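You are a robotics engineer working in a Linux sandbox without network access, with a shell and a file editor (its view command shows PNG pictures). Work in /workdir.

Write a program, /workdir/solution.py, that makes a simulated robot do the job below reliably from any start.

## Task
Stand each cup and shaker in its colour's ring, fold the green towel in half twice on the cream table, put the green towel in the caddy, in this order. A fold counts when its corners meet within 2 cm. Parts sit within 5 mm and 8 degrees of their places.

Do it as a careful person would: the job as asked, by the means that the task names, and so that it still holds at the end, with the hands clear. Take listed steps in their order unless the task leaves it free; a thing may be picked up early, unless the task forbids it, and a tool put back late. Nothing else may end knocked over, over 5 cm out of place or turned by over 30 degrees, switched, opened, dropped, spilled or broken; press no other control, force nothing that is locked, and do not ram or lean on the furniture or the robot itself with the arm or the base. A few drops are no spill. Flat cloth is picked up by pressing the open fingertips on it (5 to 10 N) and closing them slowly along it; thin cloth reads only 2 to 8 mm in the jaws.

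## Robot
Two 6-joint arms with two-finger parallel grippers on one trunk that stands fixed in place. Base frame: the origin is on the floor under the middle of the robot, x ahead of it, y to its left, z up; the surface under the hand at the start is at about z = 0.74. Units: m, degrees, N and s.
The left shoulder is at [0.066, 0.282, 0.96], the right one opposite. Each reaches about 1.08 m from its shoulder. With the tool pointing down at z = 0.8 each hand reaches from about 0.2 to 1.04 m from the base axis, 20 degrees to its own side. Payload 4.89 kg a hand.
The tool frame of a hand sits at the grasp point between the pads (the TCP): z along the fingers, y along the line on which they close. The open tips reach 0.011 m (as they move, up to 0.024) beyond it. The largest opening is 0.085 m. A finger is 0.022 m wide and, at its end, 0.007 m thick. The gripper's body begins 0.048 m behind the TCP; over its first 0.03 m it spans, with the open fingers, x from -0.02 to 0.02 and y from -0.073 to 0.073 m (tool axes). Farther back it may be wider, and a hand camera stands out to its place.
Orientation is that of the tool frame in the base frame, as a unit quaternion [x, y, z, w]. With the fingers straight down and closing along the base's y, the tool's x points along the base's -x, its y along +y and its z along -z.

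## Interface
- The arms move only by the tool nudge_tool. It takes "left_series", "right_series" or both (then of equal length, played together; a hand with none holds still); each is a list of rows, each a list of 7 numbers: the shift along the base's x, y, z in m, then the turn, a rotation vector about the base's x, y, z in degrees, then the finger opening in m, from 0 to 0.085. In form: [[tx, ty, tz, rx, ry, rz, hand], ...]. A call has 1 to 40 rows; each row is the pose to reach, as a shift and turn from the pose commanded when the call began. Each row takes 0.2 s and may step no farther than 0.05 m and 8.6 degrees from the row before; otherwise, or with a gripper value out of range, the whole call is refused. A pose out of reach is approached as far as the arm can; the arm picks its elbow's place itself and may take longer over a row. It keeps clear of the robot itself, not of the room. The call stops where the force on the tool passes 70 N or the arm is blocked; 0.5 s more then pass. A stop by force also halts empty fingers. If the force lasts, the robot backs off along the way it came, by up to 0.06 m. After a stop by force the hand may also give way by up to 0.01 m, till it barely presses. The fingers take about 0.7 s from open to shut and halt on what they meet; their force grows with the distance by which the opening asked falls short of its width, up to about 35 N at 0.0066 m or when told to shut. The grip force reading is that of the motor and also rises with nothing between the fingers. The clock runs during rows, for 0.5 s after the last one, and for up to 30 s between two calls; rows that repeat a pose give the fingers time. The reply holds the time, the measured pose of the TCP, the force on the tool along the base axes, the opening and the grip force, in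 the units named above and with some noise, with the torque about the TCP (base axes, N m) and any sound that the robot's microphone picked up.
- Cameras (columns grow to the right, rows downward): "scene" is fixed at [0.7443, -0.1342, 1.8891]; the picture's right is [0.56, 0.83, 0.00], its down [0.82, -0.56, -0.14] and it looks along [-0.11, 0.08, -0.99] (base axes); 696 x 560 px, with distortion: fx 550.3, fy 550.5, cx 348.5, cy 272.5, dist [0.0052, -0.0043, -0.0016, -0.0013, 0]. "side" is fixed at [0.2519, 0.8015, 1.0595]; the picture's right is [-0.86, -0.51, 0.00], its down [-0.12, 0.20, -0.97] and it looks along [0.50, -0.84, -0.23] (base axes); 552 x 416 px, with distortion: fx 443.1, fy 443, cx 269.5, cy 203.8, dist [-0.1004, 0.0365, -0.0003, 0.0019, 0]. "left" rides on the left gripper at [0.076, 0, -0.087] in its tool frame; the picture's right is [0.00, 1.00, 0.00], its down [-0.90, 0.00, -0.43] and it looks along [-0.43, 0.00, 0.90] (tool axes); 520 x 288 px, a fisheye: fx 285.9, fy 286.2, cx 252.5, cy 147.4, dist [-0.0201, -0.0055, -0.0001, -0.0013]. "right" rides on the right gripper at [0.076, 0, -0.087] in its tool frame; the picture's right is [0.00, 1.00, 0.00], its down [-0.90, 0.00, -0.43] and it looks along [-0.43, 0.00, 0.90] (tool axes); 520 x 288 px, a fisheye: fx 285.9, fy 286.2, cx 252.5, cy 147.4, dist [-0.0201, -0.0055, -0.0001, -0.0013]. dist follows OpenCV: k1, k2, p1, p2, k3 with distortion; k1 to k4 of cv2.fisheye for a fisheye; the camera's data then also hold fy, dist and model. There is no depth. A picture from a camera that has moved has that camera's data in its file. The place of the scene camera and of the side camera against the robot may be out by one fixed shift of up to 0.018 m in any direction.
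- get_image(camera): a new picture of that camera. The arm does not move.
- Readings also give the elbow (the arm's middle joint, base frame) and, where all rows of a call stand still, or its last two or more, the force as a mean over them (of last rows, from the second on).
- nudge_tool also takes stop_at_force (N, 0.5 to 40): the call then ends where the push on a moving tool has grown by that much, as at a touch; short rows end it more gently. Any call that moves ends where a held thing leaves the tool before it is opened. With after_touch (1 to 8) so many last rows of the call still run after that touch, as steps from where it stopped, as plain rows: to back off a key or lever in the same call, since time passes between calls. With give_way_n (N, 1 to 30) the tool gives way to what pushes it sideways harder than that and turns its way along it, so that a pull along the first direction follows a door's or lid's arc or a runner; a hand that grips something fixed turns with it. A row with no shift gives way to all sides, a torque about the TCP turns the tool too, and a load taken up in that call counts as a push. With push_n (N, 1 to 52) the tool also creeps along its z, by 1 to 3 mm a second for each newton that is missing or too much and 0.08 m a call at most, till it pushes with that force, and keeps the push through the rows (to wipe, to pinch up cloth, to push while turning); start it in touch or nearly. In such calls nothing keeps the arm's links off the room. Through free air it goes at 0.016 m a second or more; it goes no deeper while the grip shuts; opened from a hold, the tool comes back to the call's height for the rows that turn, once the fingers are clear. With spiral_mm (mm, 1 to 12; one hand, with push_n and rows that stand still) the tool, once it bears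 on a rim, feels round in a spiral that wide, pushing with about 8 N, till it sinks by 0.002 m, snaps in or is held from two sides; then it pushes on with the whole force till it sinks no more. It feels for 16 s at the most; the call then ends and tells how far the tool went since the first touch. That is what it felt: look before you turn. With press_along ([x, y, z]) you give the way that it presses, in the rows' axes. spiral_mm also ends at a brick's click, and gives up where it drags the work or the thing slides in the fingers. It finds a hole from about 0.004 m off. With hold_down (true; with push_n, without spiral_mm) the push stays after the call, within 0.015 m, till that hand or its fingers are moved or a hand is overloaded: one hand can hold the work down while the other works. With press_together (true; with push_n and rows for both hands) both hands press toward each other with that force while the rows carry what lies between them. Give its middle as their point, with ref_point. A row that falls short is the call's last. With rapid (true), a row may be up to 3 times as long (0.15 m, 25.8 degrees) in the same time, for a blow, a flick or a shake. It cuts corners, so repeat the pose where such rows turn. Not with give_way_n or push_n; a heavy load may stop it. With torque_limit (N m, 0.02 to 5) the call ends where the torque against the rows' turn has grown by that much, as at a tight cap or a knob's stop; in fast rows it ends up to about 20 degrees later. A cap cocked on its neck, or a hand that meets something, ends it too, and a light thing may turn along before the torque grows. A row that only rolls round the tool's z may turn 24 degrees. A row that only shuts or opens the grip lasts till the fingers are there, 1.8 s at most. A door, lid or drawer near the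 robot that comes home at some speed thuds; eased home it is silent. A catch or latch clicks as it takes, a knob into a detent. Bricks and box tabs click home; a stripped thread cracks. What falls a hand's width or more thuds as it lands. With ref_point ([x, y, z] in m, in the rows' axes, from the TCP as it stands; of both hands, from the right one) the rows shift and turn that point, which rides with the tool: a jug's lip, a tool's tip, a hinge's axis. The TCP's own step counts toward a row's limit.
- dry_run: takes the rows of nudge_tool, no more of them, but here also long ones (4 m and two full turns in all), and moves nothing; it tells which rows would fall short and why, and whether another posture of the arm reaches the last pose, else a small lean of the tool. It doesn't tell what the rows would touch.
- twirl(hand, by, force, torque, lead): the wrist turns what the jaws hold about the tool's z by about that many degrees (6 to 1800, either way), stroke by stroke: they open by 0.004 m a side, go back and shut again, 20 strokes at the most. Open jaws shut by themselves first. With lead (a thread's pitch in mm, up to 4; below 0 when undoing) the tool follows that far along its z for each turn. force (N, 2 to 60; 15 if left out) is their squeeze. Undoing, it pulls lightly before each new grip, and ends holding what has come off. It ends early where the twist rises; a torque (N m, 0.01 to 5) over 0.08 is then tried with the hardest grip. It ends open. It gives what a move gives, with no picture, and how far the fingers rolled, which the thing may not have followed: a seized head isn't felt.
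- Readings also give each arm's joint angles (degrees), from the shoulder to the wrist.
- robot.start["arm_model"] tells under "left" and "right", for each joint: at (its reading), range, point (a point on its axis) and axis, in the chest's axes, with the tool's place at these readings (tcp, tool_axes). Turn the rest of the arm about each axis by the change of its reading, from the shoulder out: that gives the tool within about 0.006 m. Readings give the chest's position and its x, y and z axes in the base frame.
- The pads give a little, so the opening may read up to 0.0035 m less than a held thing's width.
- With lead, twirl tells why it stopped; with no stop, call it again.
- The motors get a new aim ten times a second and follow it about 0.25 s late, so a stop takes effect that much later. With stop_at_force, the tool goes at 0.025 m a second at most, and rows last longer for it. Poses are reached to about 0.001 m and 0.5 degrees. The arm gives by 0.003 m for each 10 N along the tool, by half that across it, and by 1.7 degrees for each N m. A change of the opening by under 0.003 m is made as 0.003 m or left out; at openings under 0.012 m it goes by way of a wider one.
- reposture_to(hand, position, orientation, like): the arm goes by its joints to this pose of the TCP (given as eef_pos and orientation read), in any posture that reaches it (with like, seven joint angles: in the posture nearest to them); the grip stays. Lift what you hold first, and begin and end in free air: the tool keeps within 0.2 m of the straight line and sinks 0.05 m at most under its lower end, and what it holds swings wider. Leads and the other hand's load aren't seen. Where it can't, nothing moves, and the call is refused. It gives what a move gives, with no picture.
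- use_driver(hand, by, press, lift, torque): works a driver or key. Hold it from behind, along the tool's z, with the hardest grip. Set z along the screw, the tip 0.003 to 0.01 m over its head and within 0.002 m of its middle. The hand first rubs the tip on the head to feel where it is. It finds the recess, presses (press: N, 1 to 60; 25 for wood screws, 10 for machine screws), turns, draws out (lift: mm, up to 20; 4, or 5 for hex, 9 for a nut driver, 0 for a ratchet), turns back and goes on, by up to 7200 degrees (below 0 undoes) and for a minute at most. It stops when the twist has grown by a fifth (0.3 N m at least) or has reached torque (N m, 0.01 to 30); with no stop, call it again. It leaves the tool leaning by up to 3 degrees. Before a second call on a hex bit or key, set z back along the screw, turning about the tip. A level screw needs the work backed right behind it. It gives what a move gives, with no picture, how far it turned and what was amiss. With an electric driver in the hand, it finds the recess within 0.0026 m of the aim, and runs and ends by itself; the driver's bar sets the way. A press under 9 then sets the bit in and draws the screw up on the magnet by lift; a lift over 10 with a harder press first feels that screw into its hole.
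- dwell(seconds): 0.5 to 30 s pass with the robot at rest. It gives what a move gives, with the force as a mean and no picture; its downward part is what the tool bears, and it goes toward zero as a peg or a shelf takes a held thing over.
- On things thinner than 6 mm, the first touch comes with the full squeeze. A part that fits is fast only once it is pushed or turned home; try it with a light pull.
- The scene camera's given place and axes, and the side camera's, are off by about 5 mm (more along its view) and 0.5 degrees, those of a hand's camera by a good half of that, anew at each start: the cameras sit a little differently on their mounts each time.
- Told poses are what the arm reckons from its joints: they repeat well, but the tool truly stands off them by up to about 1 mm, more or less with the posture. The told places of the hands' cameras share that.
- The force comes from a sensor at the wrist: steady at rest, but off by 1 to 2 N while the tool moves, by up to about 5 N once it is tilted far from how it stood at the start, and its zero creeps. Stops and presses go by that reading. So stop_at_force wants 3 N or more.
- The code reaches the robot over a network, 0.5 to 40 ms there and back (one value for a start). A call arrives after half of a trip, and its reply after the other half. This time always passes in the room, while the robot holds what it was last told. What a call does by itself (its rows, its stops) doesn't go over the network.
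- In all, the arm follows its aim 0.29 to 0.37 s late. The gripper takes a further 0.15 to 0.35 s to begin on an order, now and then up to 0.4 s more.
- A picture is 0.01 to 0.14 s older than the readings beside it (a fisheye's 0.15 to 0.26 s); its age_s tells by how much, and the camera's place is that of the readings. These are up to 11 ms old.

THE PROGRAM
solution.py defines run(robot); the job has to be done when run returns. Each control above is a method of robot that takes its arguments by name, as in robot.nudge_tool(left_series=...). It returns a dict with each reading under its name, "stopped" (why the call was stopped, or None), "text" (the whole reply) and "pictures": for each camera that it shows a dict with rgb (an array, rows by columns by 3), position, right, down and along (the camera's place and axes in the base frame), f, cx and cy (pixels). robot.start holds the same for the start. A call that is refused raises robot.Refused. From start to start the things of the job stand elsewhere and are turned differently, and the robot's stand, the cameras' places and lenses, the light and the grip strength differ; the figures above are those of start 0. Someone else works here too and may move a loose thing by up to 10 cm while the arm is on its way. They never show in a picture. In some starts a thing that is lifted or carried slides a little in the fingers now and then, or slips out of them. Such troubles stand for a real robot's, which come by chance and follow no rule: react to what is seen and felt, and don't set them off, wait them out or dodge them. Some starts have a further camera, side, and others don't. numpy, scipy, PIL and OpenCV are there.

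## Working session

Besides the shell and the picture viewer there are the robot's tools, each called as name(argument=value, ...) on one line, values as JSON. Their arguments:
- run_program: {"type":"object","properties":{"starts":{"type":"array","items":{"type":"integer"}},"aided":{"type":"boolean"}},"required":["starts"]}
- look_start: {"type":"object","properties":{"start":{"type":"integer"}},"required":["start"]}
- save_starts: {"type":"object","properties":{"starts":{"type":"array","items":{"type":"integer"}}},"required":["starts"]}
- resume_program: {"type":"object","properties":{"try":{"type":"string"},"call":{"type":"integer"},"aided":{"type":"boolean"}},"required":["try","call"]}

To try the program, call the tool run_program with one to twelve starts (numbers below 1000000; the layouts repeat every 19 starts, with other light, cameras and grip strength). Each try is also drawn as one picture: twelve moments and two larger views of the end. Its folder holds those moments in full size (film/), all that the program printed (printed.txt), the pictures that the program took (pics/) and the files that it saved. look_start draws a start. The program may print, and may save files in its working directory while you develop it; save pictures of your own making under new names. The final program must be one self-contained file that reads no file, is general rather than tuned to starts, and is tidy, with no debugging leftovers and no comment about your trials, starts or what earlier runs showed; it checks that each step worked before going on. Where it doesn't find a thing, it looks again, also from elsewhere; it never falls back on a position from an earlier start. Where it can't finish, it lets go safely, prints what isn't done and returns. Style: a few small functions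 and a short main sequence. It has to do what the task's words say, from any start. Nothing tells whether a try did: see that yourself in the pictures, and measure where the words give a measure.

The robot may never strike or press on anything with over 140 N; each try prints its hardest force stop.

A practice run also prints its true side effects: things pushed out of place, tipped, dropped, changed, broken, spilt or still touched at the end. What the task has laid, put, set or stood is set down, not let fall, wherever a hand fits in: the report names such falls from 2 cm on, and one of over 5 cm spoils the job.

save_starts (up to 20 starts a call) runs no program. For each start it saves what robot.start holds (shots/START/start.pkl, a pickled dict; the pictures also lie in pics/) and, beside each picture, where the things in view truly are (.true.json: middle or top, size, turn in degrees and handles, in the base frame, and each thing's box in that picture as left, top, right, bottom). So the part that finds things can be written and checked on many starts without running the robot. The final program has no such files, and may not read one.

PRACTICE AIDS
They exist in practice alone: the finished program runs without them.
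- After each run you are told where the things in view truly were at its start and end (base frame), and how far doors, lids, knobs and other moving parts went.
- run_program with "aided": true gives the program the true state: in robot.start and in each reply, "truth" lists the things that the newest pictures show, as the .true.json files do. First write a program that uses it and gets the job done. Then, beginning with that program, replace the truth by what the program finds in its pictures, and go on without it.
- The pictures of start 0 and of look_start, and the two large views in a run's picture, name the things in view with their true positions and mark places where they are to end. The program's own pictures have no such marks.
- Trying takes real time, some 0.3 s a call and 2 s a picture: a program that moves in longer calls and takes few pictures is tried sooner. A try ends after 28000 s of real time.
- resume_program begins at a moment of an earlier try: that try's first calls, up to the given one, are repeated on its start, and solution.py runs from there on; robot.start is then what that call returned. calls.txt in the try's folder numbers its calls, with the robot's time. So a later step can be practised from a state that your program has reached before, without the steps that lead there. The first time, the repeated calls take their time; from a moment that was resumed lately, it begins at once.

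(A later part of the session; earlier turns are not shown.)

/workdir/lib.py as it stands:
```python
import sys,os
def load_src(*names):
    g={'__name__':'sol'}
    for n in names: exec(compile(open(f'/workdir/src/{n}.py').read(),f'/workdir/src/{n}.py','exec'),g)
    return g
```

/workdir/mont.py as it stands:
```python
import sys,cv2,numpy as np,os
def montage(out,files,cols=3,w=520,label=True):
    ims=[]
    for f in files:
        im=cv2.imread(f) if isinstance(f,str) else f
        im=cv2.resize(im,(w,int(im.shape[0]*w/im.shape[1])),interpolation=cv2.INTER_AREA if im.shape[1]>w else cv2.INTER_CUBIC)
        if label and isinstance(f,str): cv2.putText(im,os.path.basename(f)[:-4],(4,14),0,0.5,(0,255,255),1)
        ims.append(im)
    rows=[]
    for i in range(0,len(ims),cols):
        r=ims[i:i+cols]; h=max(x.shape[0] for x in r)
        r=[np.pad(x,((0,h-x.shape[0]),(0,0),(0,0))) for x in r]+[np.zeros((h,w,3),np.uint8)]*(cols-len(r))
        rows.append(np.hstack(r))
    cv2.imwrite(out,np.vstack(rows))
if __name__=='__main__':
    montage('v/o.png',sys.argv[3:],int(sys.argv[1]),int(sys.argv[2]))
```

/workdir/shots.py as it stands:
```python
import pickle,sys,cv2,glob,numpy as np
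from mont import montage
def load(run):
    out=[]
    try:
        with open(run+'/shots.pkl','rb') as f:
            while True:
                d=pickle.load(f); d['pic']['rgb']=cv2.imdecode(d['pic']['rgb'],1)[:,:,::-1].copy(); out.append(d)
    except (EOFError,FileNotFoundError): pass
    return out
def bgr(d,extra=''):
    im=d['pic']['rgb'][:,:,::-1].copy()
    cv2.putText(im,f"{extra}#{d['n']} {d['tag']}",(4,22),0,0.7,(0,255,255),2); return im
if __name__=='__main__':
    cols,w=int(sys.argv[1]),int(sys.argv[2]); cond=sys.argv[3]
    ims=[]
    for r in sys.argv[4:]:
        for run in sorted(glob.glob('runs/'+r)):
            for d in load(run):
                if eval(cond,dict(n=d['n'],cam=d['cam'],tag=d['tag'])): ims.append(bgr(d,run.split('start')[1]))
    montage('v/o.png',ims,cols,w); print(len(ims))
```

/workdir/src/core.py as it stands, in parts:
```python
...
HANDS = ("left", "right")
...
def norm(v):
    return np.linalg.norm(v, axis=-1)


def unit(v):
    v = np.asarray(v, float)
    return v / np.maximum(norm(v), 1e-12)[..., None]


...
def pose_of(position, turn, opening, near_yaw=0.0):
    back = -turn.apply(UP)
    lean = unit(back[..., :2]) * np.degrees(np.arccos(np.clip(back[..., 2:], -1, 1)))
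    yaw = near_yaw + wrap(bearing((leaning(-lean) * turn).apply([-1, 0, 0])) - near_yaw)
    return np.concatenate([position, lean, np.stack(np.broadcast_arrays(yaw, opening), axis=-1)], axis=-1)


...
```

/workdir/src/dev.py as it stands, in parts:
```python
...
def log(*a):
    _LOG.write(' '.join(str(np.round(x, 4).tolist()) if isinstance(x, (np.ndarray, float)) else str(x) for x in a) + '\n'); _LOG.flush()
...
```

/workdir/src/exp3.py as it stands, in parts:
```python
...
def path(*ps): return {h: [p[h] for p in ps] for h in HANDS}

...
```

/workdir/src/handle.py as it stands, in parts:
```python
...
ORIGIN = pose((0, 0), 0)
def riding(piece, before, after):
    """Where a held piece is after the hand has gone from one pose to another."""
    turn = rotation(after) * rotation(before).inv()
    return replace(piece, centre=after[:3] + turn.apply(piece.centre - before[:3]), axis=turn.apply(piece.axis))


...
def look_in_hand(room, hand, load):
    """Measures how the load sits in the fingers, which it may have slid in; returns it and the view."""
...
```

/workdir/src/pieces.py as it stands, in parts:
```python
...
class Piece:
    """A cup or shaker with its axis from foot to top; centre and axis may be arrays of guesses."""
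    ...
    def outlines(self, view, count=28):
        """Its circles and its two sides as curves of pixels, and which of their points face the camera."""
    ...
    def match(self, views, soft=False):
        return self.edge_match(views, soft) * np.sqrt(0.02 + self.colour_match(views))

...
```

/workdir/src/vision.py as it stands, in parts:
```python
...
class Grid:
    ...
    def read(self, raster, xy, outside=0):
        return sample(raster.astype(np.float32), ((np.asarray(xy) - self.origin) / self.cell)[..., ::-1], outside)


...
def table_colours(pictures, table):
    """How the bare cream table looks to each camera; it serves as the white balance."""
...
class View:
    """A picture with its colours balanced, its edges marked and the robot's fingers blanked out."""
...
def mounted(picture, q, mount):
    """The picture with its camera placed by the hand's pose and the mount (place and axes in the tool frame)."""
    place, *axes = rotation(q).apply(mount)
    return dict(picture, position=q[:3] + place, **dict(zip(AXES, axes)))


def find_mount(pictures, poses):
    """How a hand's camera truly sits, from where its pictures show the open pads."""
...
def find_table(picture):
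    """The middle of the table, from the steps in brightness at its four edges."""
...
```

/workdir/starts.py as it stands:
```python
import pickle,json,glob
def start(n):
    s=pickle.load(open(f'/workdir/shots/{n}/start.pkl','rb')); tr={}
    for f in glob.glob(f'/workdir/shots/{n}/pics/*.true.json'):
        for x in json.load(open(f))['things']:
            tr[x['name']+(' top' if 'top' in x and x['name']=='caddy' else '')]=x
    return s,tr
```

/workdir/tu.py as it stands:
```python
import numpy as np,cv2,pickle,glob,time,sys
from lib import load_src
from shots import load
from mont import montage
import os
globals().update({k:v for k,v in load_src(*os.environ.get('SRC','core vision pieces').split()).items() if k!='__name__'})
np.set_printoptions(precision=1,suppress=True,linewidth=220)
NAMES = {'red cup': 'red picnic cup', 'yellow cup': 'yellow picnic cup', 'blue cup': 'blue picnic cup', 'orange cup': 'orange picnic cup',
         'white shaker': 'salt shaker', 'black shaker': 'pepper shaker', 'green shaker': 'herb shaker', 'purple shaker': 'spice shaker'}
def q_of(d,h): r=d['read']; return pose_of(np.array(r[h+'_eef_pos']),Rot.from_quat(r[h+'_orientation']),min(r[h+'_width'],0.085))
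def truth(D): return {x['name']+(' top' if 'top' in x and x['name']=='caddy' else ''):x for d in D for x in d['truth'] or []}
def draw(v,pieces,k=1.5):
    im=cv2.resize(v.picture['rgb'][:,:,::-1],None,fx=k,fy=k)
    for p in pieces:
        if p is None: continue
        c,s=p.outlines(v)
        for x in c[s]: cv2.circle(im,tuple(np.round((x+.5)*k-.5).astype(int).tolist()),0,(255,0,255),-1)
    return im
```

View /workdir/v/o.png

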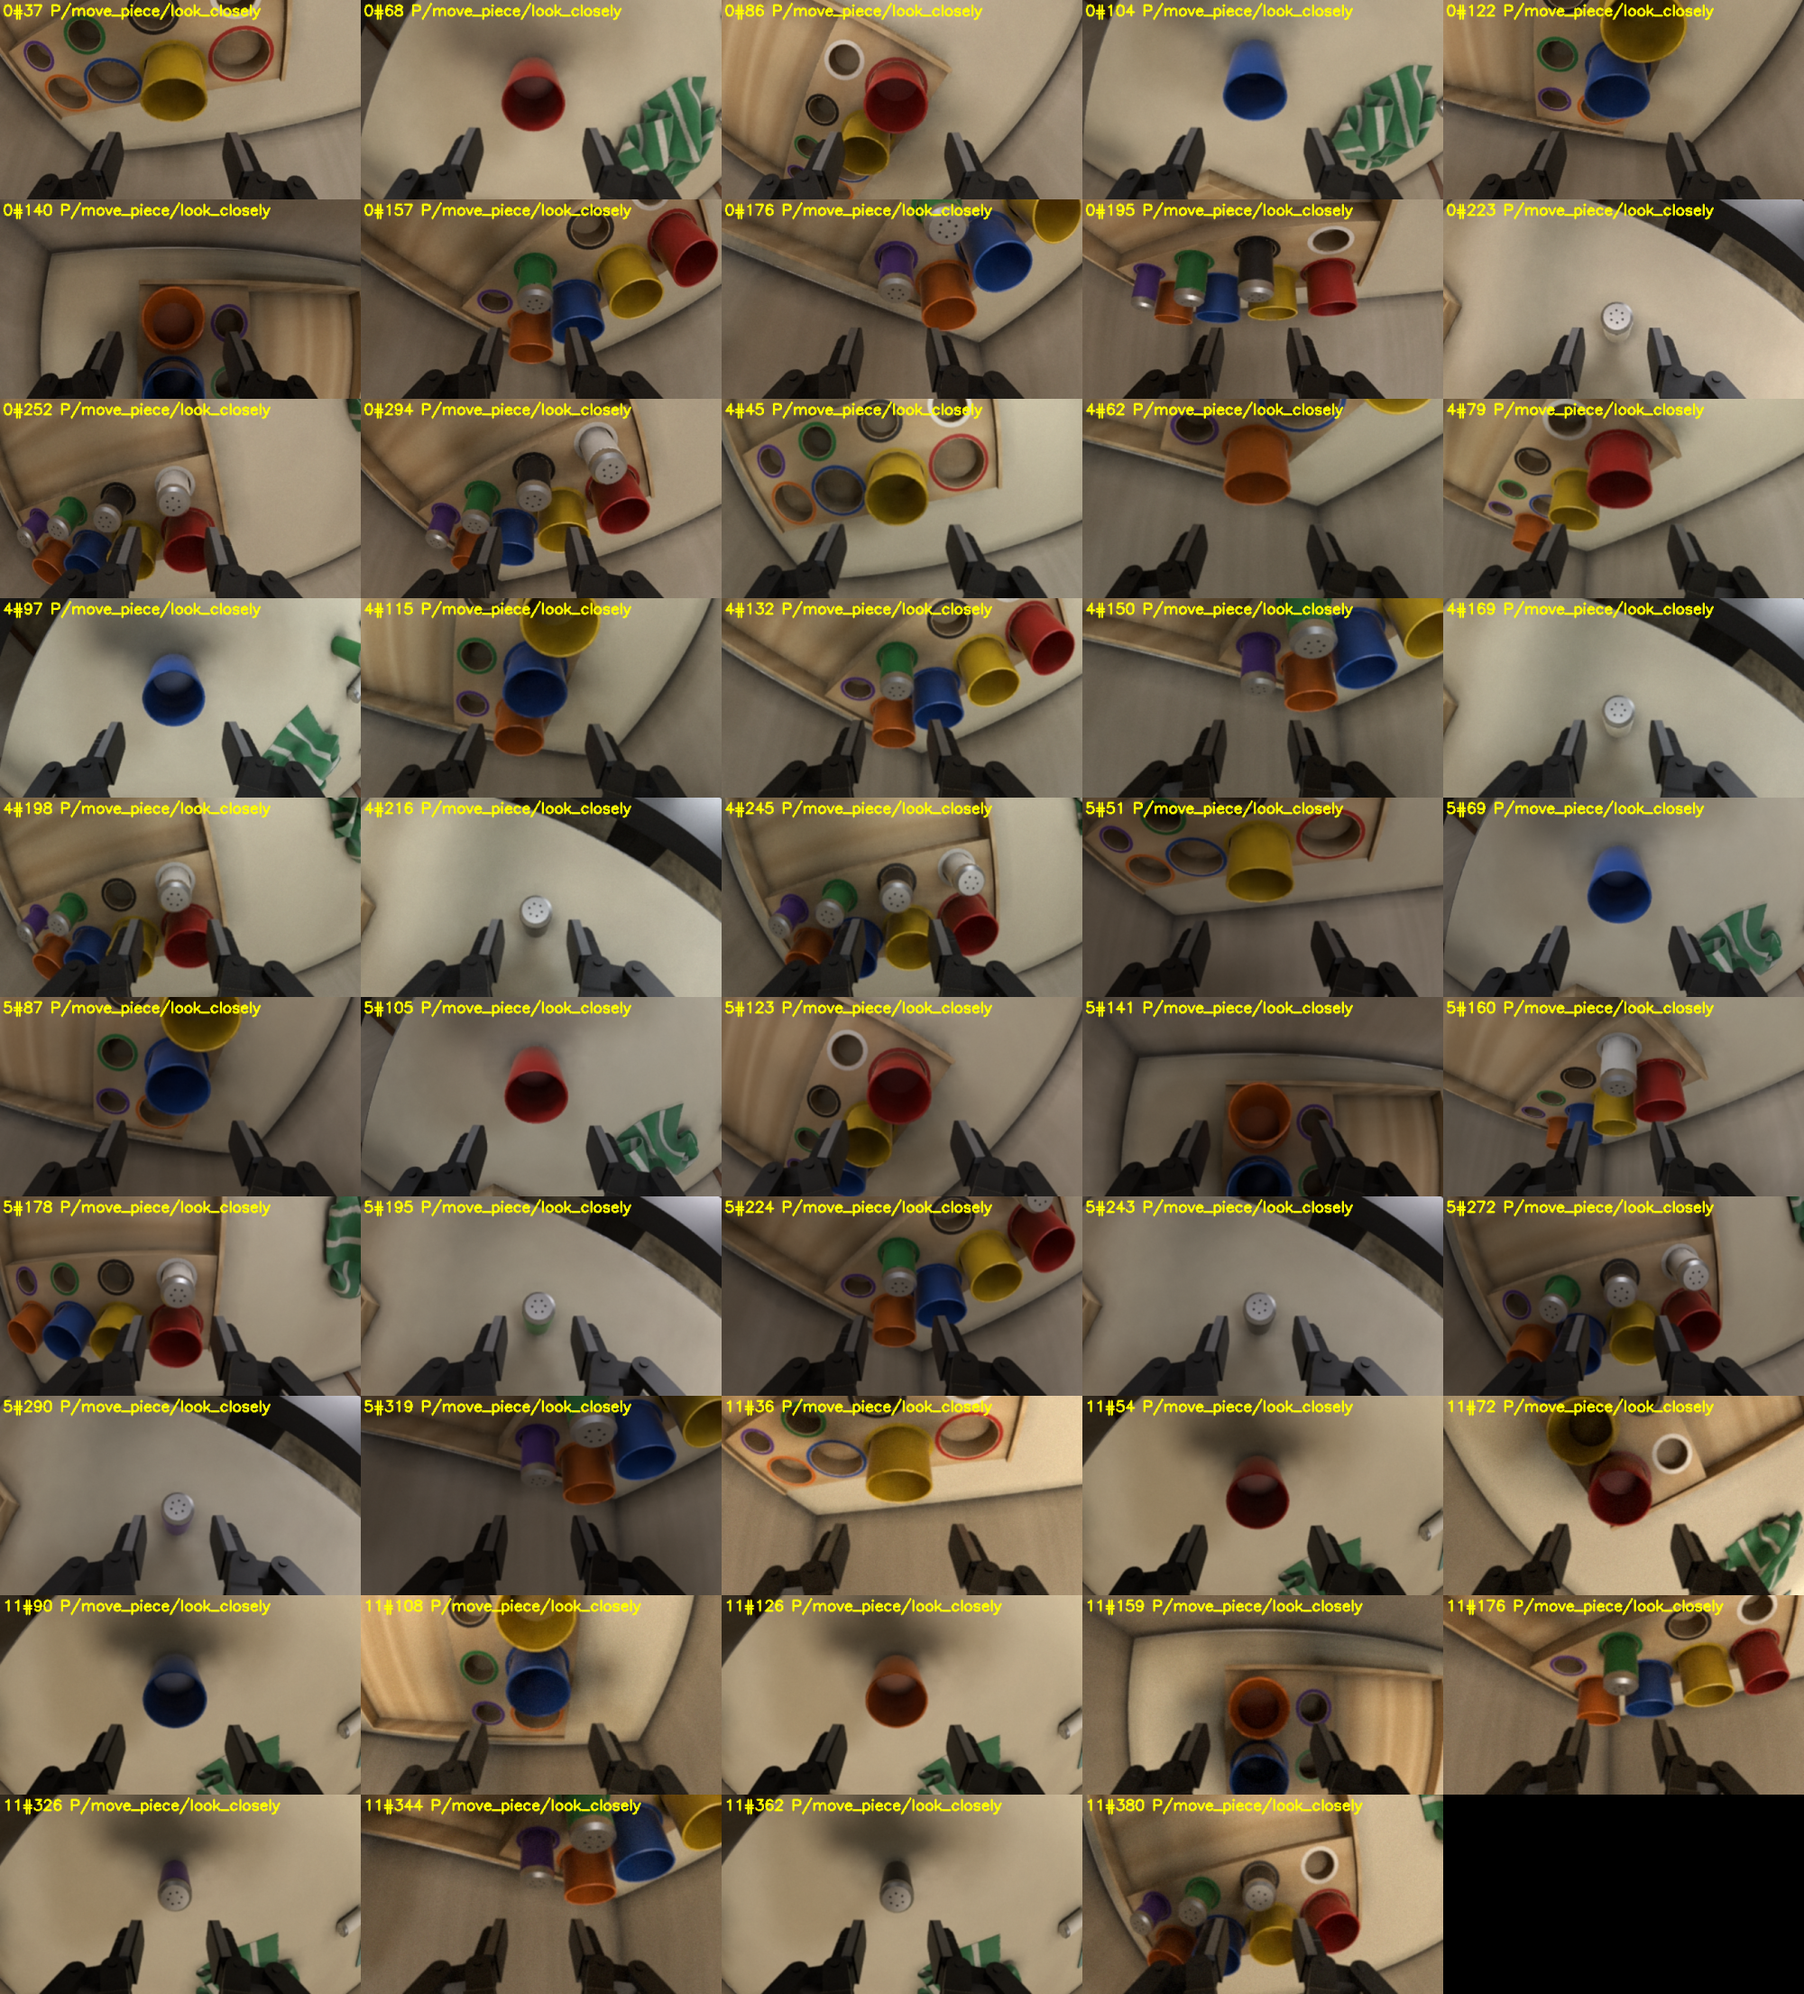

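```bash
cd /workdir && cat > t_x.py <<'E'
from tu import *
D=load('runs/014_start1')
for d in D:
    if d['n'] in (169,): print(d['truth'], d['read'])
print([(d['n'],d['tag'].split('/')[-1]) for d in D])
E
python3 t_x.py | cut -c1-3500; grep -E '^(==|=>|!!)' runs/014_start1/log.txt | grep -A9 'move_piece  .* white' | cut -c1-220; ls runs | sed 's/_.*//' | uniq -c | tr '\n' ' '; nproc
```

```text
[{'name': 'red picnic cup', 'centre': [0.843, -0.323, 0.781], 'size': [0.057, 0.056, 0.07], 'yaw': 148.0, 'tilt': 0, 'foot_top_z': [0.746, 0.816]}, {'name': 'yellow picnic cup', 'centre': [0.842, -0.393, 0.781], 'size': [0.057, 0.056, 0.07], 'yaw': -151.0, 'tilt': 0, 'foot_top_z': [0.746, 0.816]}, {'name': 'blue picnic cup', 'centre': [0.843, -0.462, 0.781], 'size': [0.057, 0.056, 0.07], 'yaw': 119.0, 'tilt': 0, 'foot_top_z': [0.746, 0.816]}, {'name': 'orange picnic cup', 'centre': [0.843, -0.532, 0.781], 'size': [0.057, 0.056, 0.07], 'yaw': -41.0, 'tilt': 0, 'foot_top_z': [0.746, 0.816]}, {'name': 'salt shaker', 'centre': [0.783, -0.323, 0.831], 'size': [0.032, 0.032, 0.072], 'yaw': -136.0, 'tilt': 0, 'foot_top_z': [0.794, 0.867]}, {'name': 'pepper shaker', 'centre': [0.864, 0.27, 0.784], 'size': [0.032, 0.032, 0.072], 'yaw': -142.0, 'tilt': 0, 'foot_top_z': [0.748, 0.82]}, {'name': 'herb shaker', 'centre': [0.779, -0.463, 0.782], 'size': [0.032, 0.032, 0.072], 'yaw': 115.0, 'tilt': 0, 'foot_top_z': [0.746, 0.818]}, {'name': 'spice shaker', 'centre': [0.796, 0.312, 0.784], 'size': [0.032, 0.032, 0.072], 'yaw': 156.0, 'tilt': 0, 'foot_top_z': [0.748, 0.82]}, {'name': 'green towel', 'centre': [0.699, -0.051, 0.763], 'corners': [[0.602, -0.11, 0.747], [0.79, -0.123, 0.742], [0.785, 0.006, 0.77], [0.62, 0.071, 0.742]], 'top_z': 0.817, 'own_corners': [[0.741, 0.027, 0.741], [0.79, -0.123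, 0.742], [0.713, -0.108, 0.811], [0.62, 0.071, 0.742]], 'lies_open': 0.24}, {'name': 'cream table', 'top': [0.639, -0.039, 0.74], 'size': [1.2, 0.8], 'yaw': 90.0}, {'name': 'caddy', 'top': [0.641, -0.429, 0.746], 'size': [0.298, 0.224], 'yaw': -90.0}, {'name': 'caddy', 'centre': [0.703, -0.429, 0.758], 'size': [0.31, 0.36, 0.036], 'yaw': -90.0, 'tilt': 0, 'foot_top_z': [0.74, 0.776]}, {'name': 'cup board', 'centre': [0.734, 0.347, 0.744], 'size': [0.16, 0.33, 0.008], 'yaw': -91.0, 'tilt': 0, 'foot_top_z': [0.74, 0.748]}, {'name': 'green outlet valve', 'centre': [0.689, 0.665, 0.757], 'size': [0.013, 0.013, 0.018], 'yaw': -90.0, 'tilt': 0, 'foot_top_z': [0.748, 0.766]}] {'stopped': None, 't': 357.2, 'left_eef_pos': [0.4198, 0.428, 1.0007], 'left_orientation': [0.002, 1.0, 0.002, -0.003], 'left_force': [0.2, -0.6, 0.6], 'left_mean force': [0.29, -0.54, 0.5], 'left_moment': [0.09, 0.02, -0.03], 'left_width': 0.0851, 'left_finger_force': 0.1, 'left_joint angles': [-22.9, -19.0, 0.0, 126.6, 107.5, 90.3, -23.2], 'left_elbow': [-0.065, 0.36, 1.3621], 'right_eef_pos': [0.7741, -0.3222, 0.849], 'right_orientation': [0.002, 0.981, 0.001, 0.195], 'right_force': [-0.4, -0.2, -0.6], 'right_mean force': [-0.22, -0.33, -0.56], 'right_moment': [0.02, -0.02, 0.0], 'right_width': 0.0319, 'right_finger_force': 19.0, 'right_joint angles': [-3.4, 34.8, 0.0, 99.7, 156.9, 88.7, -3.0], 'right_elbow': [0.3021, -0.4269, 1.3091], 'chest position': [-0.0002, 0.0002, 0.96], 'chest axes': [[1.0, 0.0, 0.0], [0.0, 1.0, 0.0], [0.0, 0.0, 1.0]]}
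[(3, 'locate_caddy'), (6, 'locate_caddy'), (9, 'locate_pieces'), (12, 'locate_pieces'), (15, 'locate_pieces'), (18, 'locate_pieces'), (22, 'look_closely'), (29, 'look_in_hand'), (36, 'look_closely'), (39, 'look_closely'), (44, 'locate_pieces'), (47, 'locate_pieces'), (50, 'locate_pieces'), (54, 'look_closely'), (62, 'look_in_hand'), (69, 'look_closely'), (73, 'look_closely'), (80, 'look_in_hand'), (87, 'look_closely'), (91, 'look_closely'), (98, 'look_in_hand'), (105, 'look_closely'), (109, 'look_closely'), (116, 'look_in_hand'), (123, 'look_closely'), (127, 'look_closely'), (134, 'look_in_hand'), (141, 'look_closely'), (144, 'look_closely'), (151, 'look_in_hand'), (159, 'look_closely'), (162, 'look_closely'), (169, 'look_in_hand'), (177, 'look_closely'), (181, 'locate_pieces'), (184, 'locate_pieces'), (187, 'locate_pieces'), (191, 'look_closely'), (199, 'look_in_hand'), (207, 'look_closely'), (211, 'look_closely'), (218, 'look_in_hand'), (225, 'look_closely'), (229, 'look_closely'), (236, 'look_in_hand'), (243, 'look_closely'), (246, 'look_closely'), (254, 'look_in_hand'), (261, 'look_closely'), (264, 'look_closely'), (271, 'look_in_hand'), (278, 'look_closely'), (281, 'locate_caddy'), (284, 'locate_caddy'), (287, 'locate_caddy'), (290, 'locate_caddy'), (293, 'locate_caddy'), (296, 'locate_caddy'), (299, 'check_rings'), (302, 'check_rings'), (305, 'check_rings'), (308, 'locate_pieces'), (311, 'locate_pieces'), (314, 'locate_pieces'), (317, 'locate_caddy'), (320, 'locate_caddy'), (323, 'check_rings'), (326, 'check_rings'), (329, 'check_rings'), (332, 'locate_pieces'), (335, 'locate_pieces'), (338, 'locate_pieces'), (341, 'locate_pieces'), (344, 'locate_pieces'), (347, 'locate_pieces'), (350, 'locate_pieces'), (353, 'locate_pieces'), (356, 'locate_pieces'), (359, 'locate_pieces'),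 (362, 'locate_pieces'), (365, 'locate_pieces'), (368, 'locate_pieces'), (371, 'locate_pieces'), (374, 'locate_pieces'), (377, 'locate_pieces'), (380, 'locate_pieces'), (383, 'locate_pieces'), (386, 'locate_pieces'), (389, 'locate_pieces'), (392, 'locate_pieces'), (395, 'locate_pieces'), (399, 'locate_pieces'), (402, 'locate_pieces'), (405, 'locate_pieces'), (408, 'locate_pieces'), (411, 'locate_pieces'), (414, 'locate_pieces'), (417, 'locate_pieces'), (420, 'locate_pieces'), (423, 'locate_pieces'), (426, 'locate_pieces'), (429, 'locate_pieces'), (432, 'locate_pieces'), (435, 'locate_pieces'), (438, 'locate_pieces'), (441, 'locate_pieces'), (444, 'locate_pieces'), (447, 'locate_pieces'), (450, 'locate_pieces'), (454, 'find_towel'), (457, 'find_towel'), (458, 'find_towel'), (475, 'take_tail'), (497, 'T'), (498, 'T'), (522, 'T'), (523, 'T'), (547, 'T'), (548, 'T'), (571, 'T'), (572, 'T'), (595, 'T'), (596, 'T'), (619, 'T'), (620, 'T'), (637, 'take_tail'), (659, 'take_tail'), (682, 'take_tail')]
== P/move_piece  right white shaker [0.69, 0.302, 0.776] [0.0, 0.0, 1.0] white shaker [0.781, -0.322, 0.782] [0.0, 0.0, 1.0] [0.686, 0.297, 0.799, -15.91, -15.91, 45.0, 0.054] [0.775, -0.322, 0.805, -22.5, -0.0, 0.0, 0.0
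== P/move_piece/take  right white shaker [0.69, 0.302, 0.776] [0.0, 0.0, 1.0] [0.686, 0.297, 0.799, -15.91, -15.91, 45.0, 0.054] 
== P/move_piece/take/look_closely  right white shaker [0.69, 0.302, 0.776] [0.0, 0.0, 1.0] 
=> look_closely white shaker [0.688, 0.302, 0.78] [0.0, 0.0, 1.0]
=> take white shaker [-0.003, 0.0, -0.023] [0.38, -0.0, 0.925]
== P/move_piece/insert  right white shaker [-0.003, 0.0, -0.023] [0.38, -0.0, 0.925] [0.775, -0.322, 0.805, -22.5, -0.0, 0.0, 0.042] 
== P/move_piece/insert/bring  right white shaker [-0.003, 0.0, -0.023] [0.38, -0.0, 0.925] [0.775, -0.322, 0.849, -22.5, -0.0, 0.0, 0.042] 
== P/move_piece/insert/look_in_hand  right white shaker [-0.003, 0.0, -0.023] [0.38, -0.0, 0.925] 
=> look_in_hand (white shaker [-0.003, -0.0, -0.024] [0.616, -0.0, 0.788], )
== P/move_piece/insert/set_down  right white shaker [-0.003, -0.0, -0.024] [0.616, -0.0, 0.788] white shaker [0.779, -0.322, 0.782] [0.0, 0.0, 1.0] 
--
== P/move_piece  right white shaker [0.74, -0.322, 0.771] [-0.921, -0.051, -0.386] white shaker [0.438, -0.052, 0.776] [0.0, 0.0, 1.0] [0.72, -0.323, 0.777, -52.652, -2.925, 3.18, 0.054] [0.45, -0.045, 0.793, 51.962, 30.
== P/move_piece/take  right white shaker [0.74, -0.322, 0.771] [-0.921, -0.051, -0.386] [0.72, -0.323, 0.777, -52.652, -2.925, 3.18, 0.054] 
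== P/move_piece/take/look_closely  right white shaker [0.74, -0.322, 0.771] [-0.921, -0.051, -0.386] 
=> look_closely white shaker [0.74, -0.321, 0.774] [-0.87, -0.041, -0.492]
=> take white shaker [0.007, -0.0, -0.02] [-0.867, -0.0, 0.499]
== P/move_piece/bring  right white shaker [0.007, -0.0, -0.02] [-0.867, -0.0, 0.499] [0.45, -0.045, 0.813, 51.962, 30.0, 30.0, 0.042] 
== P/move_piece/look_in_hand  right white shaker [0.007, -0.0, -0.02] [-0.867, -0.0, 0.499] 
=> look_in_hand (white shaker [0.007, 0.0, -0.019] [-0.865, -0.0, 0.502], )
== P/move_piece/set_down  right white shaker [0.007, 0.0, -0.019] [-0.865, -0.0, 0.502] white shaker [0.438, -0.052, 0.776] [0.0, 0.0, 1.0] 
== P/move_piece/look_closely  right white shaker [0.438, -0.052, 0.776] [0.0, 0.0, 1.0] 
--
== P/move_piece  right white shaker [0.437, -0.051, 0.78] [0.0, 0.0, 1.0] white shaker [0.791, -0.322, 0.782] [0.0, 0.0, 1.0] [0.437, -0.051, 0.805, -0.0, -0.0, 30.0, 0.054] [0.791, -0.322, 0.807, -0.0, -0.0, -15.0, 0.04
== P/move_piece/take  right white shaker [0.437, -0.051, 0.78] [0.0, 0.0, 1.0] [0.437, -0.051, 0.805, -0.0, -0.0, 30.0, 0.054] 
== P/move_piece/take/look_closely  right white shaker [0.437, -0.051, 0.78] [0.0, 0.0, 1.0] 
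=> look_closely white shaker [0.436, -0.052, 0.779] [0.0, 0.0, 1.0]
=> take white shaker [0.0, 0.0, -0.025] [-0.007, -0.0, 1.0]
== P/move_piece/insert  right white shaker [0.0, 0.0, -0.025] [-0.007, -0.0, 1.0] [0.791, -0.322, 0.807, -0.0, -0.0, -15.0, 0.042] 
== P/move_piece/insert/bring  right white shaker [0.0, 0.0, -0.025] [-0.007, -0.0, 1.0] [0.791, -0.322, 0.851, -0.0, -0.0, -15.0, 0.042] 
== P/move_piece/insert/look_in_hand  right white shaker [0.0, 0.0, -0.025] [-0.007, -0.0, 1.0] 
=> look_in_hand (white shaker [0.001, -0.0, -0.026] [-0.006, -0.0, 1.0], )
== P/move_piece/insert/set_down  right white shaker [0.001, -0.0, -0.026] [-0.006, -0.0, 1.0] white shaker [0.791, -0.322, 0.782] [0.0, 0.0, 1.0] 
      1 002       6 003       3 004       3 005       8 006       1 007       1 008       1 009       8 011       8 012       8 013      12 014      12 015       1 016       1 017       1 018       1 019       1 020       1 021      12 022       1 023       1 024      12 025      12 026      12 027 2
```

```bash
cd /workdir && cat > pc.py <<'E'
import os; os.environ.setdefault('SRC','core vision pieces caddy move plan room handle')
from tu import *
from starts import start
import re,ast
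def calib(run):
    f=run+'/room.pkl'
    if not os.path.exists(f):
        s,t=start(int(run.split('start')[1])); P=s['pictures']; T=find_table(P['scene']); W=table_colours(P,T)
        M={h:find_mount([P[h]],[pose_of(np.array(s[h+'_eef_pos']),Rot.from_quat(s[h+'_orientation']),0.085)]) for h in HANDS}
        pickle.dump((T,W,M),open(f,'wb'))
    return pickle.load(open(f,'rb'))
def view_of(d,C):
    T,W,M=C; return View(mounted(d['pic'],q_of(d,d['cam']),M[d['cam']]) if d['cam'] in HANDS else d['pic'],W[d['cam']],[q_of(d,h) for h in HANDS])
PAT=re.compile(r'(\w+) (cup|shaker) (\[.*?\]) (\[.*?\])')
def calls(run,name):
    """(picture number, piece given, tag, piece returned) for each traced call"""
    L=open(run+'/log.txt').read().split('\n'); out=[]
    for i,l in enumerate(L):
        if l.startswith('==') and l.split()[1].endswith('/'+name):
            m=PAT.search(l); p=Piece(m[1],m[2],np.array(eval(m[3])),unit(eval(m[4])))
            n=next(int(x.split()[0][1:]) for x in L[i:] if ' pic ' in x)
            r=next(x for x in L[i:] if x.startswith(('=> '+name,'!! '+name))); m=PAT.search(r) if r[0]=='=' else None
            out.append((n,p,l.split()[1],m and Piece(m[1],m[2],np.array(eval(m[3])),unit(eval(m[4])))))
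    return out
def mm(x): return np.round(1e3*np.asarray(x),1).tolist()
E
cat > t_hand.py <<'E'
from pc import *
class R:
    def __init__(s,v,q): s.v,s.q=v,q
    def look(s,h): return [s.v]
    def measured(s,h): return s.q
    def others(s,p): return []
rows=[]
for run in sorted(glob.glob('runs/014_start*')):
    C=calib(run); D={d['n']:d for d in load(run)}
    for n,p,tag,res in calls(run,'look_in_hand'):
        d=D[n]; t=truth([d]).get(NAMES[p.name]); q=q_of(d,d['cam'])
        if t is None: print(run,n,'no truth'); continue
        v=view_of(d,C); new=look_in_hand(R(v,q),d['cam'],p)[0]
        a,b=riding(p,ORIGIN,q),riding(new,ORIGIN,q); c=np.array(t['centre'])
        rows.append((p.kind,norm((a.centre-c)[:2]),norm((b.centre-c)[:2]),a.centre[2]-c[2],b.centre[2]-c[2],abs(a.tilt-t['tilt']),abs(b.tilt-t['tilt'])))
        if max(rows[-1][1:3])>0.0025 or max(rows[-1][5:])>2.5 or abs(rows[-1][4])>0.004:
            print(run[9:],n,p.name,'true tilt',t['tilt'],'prior',mm(a.centre-c),'%.1f'%a.tilt,'new',mm(b.centre-c),'%.1f'%b.tilt)
for k in('cup','shaker'):
    A=np.array([r[1:] for r in rows if r[0]==k])*(1e3,1e3,1e3,1e3,1,1); print(k,len(A),'median',np.median(A,0),'p90',np.quantile(abs(A),.9,axis=0),'max',abs(A).max(0))
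E
time python3 t_hand.py
```

```text
start0 29 yellow cup true tilt 0 prior [2.5, -0.9, -5.4] 0.3 new [1.0, -0.5, -1.3] 0.4
start0 61 red cup true tilt 0 prior [-1.6, 2.7, 0.2] 0.2 new [-0.4, 1.6, 0.7] 0.3
start0 133 orange cup true tilt 0 prior [-0.4, 0.0, -5.2] 0.2 new [-0.4, 0.4, -5.2] 0.2
start0 150 green shaker true tilt 0 prior [1.3, -0.5, -8.2] 0.3 new [1.0, -0.2, -6.1] 0.2
start0 168 purple shaker true tilt 1 prior [0.3, -0.9, -8.5] 0.6 new [1.2, -2.6, -11.1] 0.5
start0 187 black shaker true tilt 0 prior [0.0, 0.1, -8.3] 0.1 new [1.1, -0.2, -9.9] 0.1
start0 286 black shaker true tilt 1 prior [3.2, -2.1, -6.2] 0.7 new [3.0, -1.9, -2.6] 2.1
start1 29 yellow cup true tilt 1 prior [3.5, 0.5, -4.6] 0.5 new [2.0, 0.9, -1.4] 0.6
start1 80 blue cup true tilt 0 prior [1.8, -0.9, -8.3] 0.2 new [1.0, -0.1, -4.2] 0.4
start1 151 green shaker true tilt 0 prior [3.9, -2.1, -8.3] 0.2 new [4.4, -2.7, -5.0] 4.2
start1 169 white shaker true tilt 0 prior [-2.9, 0.8, -4.4] 0.2 new [-3.5, 0.8, -0.3] 8.6
start1 199 purple shaker true tilt 0 prior [0.9, -0.7, -8.3] 0.1 new [1.0, -1.1, -9.2] 2.6
start10 48 orange cup true tilt 3 prior [-1.4, 1.7, -0.2] 0.3 new [-0.9, 0.8, 0.0] 0.3
start10 66 red cup true tilt 2 prior [3.4, -2.1, -5.7] 0.1 new [2.2, -0.9, -1.7] 0.2
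start10 85 red cup true tilt 2 prior [-4.5, -7.4, 4.3] 0.4 new [-2.2, -3.4, 7.0] 0.6
start10 156 black shaker true tilt 0 prior [0.5, 1.0, -2.8] 0.1 new [1.8, -0.2, -0.9] 3.7
start10 203 purple shaker true tilt 57 prior [23.4, 25.1, 3.4] 0.4 new [22.6, 24.3, -1.6] 10.8
start10 249 purple shaker true tilt 0 prior [0.2, -0.5, -0.4] 0.3 new [1.2, -2.3, -1.8] 3.0
start10 360 blue cup true tilt 57 prior [16.9, -0.4, 0.7] 89.6 new [18.9, -0.4, 4.2] 89.6
start11 47 red cup true tilt 1 prior [-2.7, 1.6, 0.9] 0.2 new [-1.9, 1.2, 1.9] 0.1
start11 119 orange cup true tilt 0 prior [-3.3, 3.0, 2.8] 0.2 new [-1.6, 2.0, 3.0] 0.2
start11 169 green shaker true tilt 0 prior [0.2, 0.2, -4.1] 0.3 new [0.6, -0.0, -1.3] 2.6
start11 337 purple shaker true tilt 0 prior [1.1, -1.4, -0.1] 0.3 new [1.5, -2.1, -1.4] 4.0
start2 65 red cup true tilt 0 prior [2.1, -2.3, -5.1] 0.2 new [0.9, -1.1, -1.8] 0.2
start2 135 green shaker true tilt 0 prior [1.5, -1.2, -2.5] 0.2 new [2.0, -1.7, -2.6] 1.6
start2 151 black shaker true tilt 0 prior [1.8, 0.4, -3.0] 0.1 new [2.8, 0.4, -2.4] 2.4
start3 136 black shaker true tilt 1 prior [2.4, -0.1, -3.0] 0.3 new [2.8, -0.1, -1.7] 2.5
start4 38 yellow cup true tilt 0 prior [-2.3, 1.2, -1.1] 0.1 new [-1.3, 1.0, -0.4] 0.2
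start4 72 red cup true tilt 0 prior [1.7, -1.8, -2.8] 0.3 new [0.5, -0.7, -0.8] 0.4
start4 125 green shaker true tilt 0 prior [0.3, -0.2, 0.1] 0.3 new [1.3, -1.1, -2.2] 2.5
start4 142 purple shaker true tilt 0 prior [0.2, 0.4, -3.5] 0.4 new [1.1, -1.1, -0.9] 2.6
start5 44 yellow cup true tilt 0 prior [4.0, -0.3, -3.6] 0.3 new [1.3, 0.4, 0.1] 0.6
start5 152 white shaker true tilt 0 prior [0.1, 0.3, -4.9] 0.3 new [0.1, 0.2, -5.2] 0.3
start5 312 purple shaker true tilt 0 prior [1.4, -0.7, -0.9] 0.3 new [1.6, -1.1, -0.6] 3.3
start6 137 purple shaker true tilt 0 prior [2.4, -2.6, -7.5] 0.1 new [1.7, -1.9, -14.9] 13.6
start6 154 green shaker true tilt 0 prior [1.5, -0.9, -3.3] 0.4 new [2.6, -1.6, -1.0] 2.5
start6 171 black shaker true tilt 0 prior [2.4, -0.3, -1.5] 0.4 new [3.0, -0.3, -0.1] 3.7
start7 138 green shaker true tilt 0 prior [0.4, -0.7, -7.6] 0.1 new [0.9, -1.3, -7.4] 7.8
start7 156 white shaker true tilt 0 prior [-3.5, 2.2, 1.8] 0.2 new [-0.9, 0.6, 0.6] 0.2
start7 175 purple shaker true tilt 0 prior [0.4, -1.8, -8.1] 0.3 new [-0.6, -0.0, -4.8] 15.2
start9 135 green shaker true tilt 0 prior [3.6, -2.9, -5.8] 0.1 new [4.4, -3.7, -4.8] 5.0
start9 153 white shaker true tilt 0 prior [-2.9, 0.0, -4.5] 0.1 new [-1.4, 0.0, -3.2] 9.8
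start9 182 purple shaker true tilt 0 prior [-0.5, 0.1, -7.7] 0.2 new [-0.4, -0.0, -5.8] 2.9
start9 201 black shaker true tilt 0 prior [1.8, -2.6, -3.0] 0.4 new [1.7, -2.4, -0.3] 3.9
cup 72 median [ 1.4  1.  -0.3 -0.1  0.3  0.4] p90 [3.1 2.  4.4 2.7 1.6 1.6] max [16.9 18.9  8.3  7.  32.6 32.6]
shaker 62 median [ 1.1  1.2 -1.6 -1.4  0.3  0.6] p90 [3.1 3.  8.  5.7 0.7 4.9] max [34.3 33.2  8.5 14.9 56.6 46.2]
real	0m25.791s
user	0m25.785s
sys	0m0.199s
```

```bash
cd /workdir && cat > t_hand2.py <<'E'
from pc import *
ims=[]
for run in sorted(glob.glob('runs/014_start*')):
    C=calib(run); D={d['n']:d for d in load(run)}
    for n,p,tag,res in calls(run,'look_in_hand'):
        d=D[n]; t=truth([d]).get(NAMES[p.name]); q=q_of(d,d['cam'])
        if (run[14:],n) in [('1',169),('6',137),('7',138),('7',175),('9',153),('10',203),('10',360),('10',85),('0',187),('1',151),('10',156),('10',48),('0',150),('9',135),('5',152)]:
            v=view_of(d,C); a=riding(p,ORIGIN,q); b=replace(a,centre=np.array(t['centre']))
            im=draw(v,[a],2)
            c,s=b.outlines(v)
            for x in c[s]: cv2.circle(im,tuple(np.round((x+.5)*2-.5).astype(int).tolist()),1,(0,255,255),-1)
            im=im[40:,270:750].copy(); cv2.putText(im,f"{run[14:]}#{n} {a.match([v]):.2f} {b.match([v]):.2f}",(4,22),0,0.7,(0,255,255),2); ims.append(im)
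montage('v/o.png',ims,5,390)
E
python3 t_hand2.py
```

```text
(no output)
```

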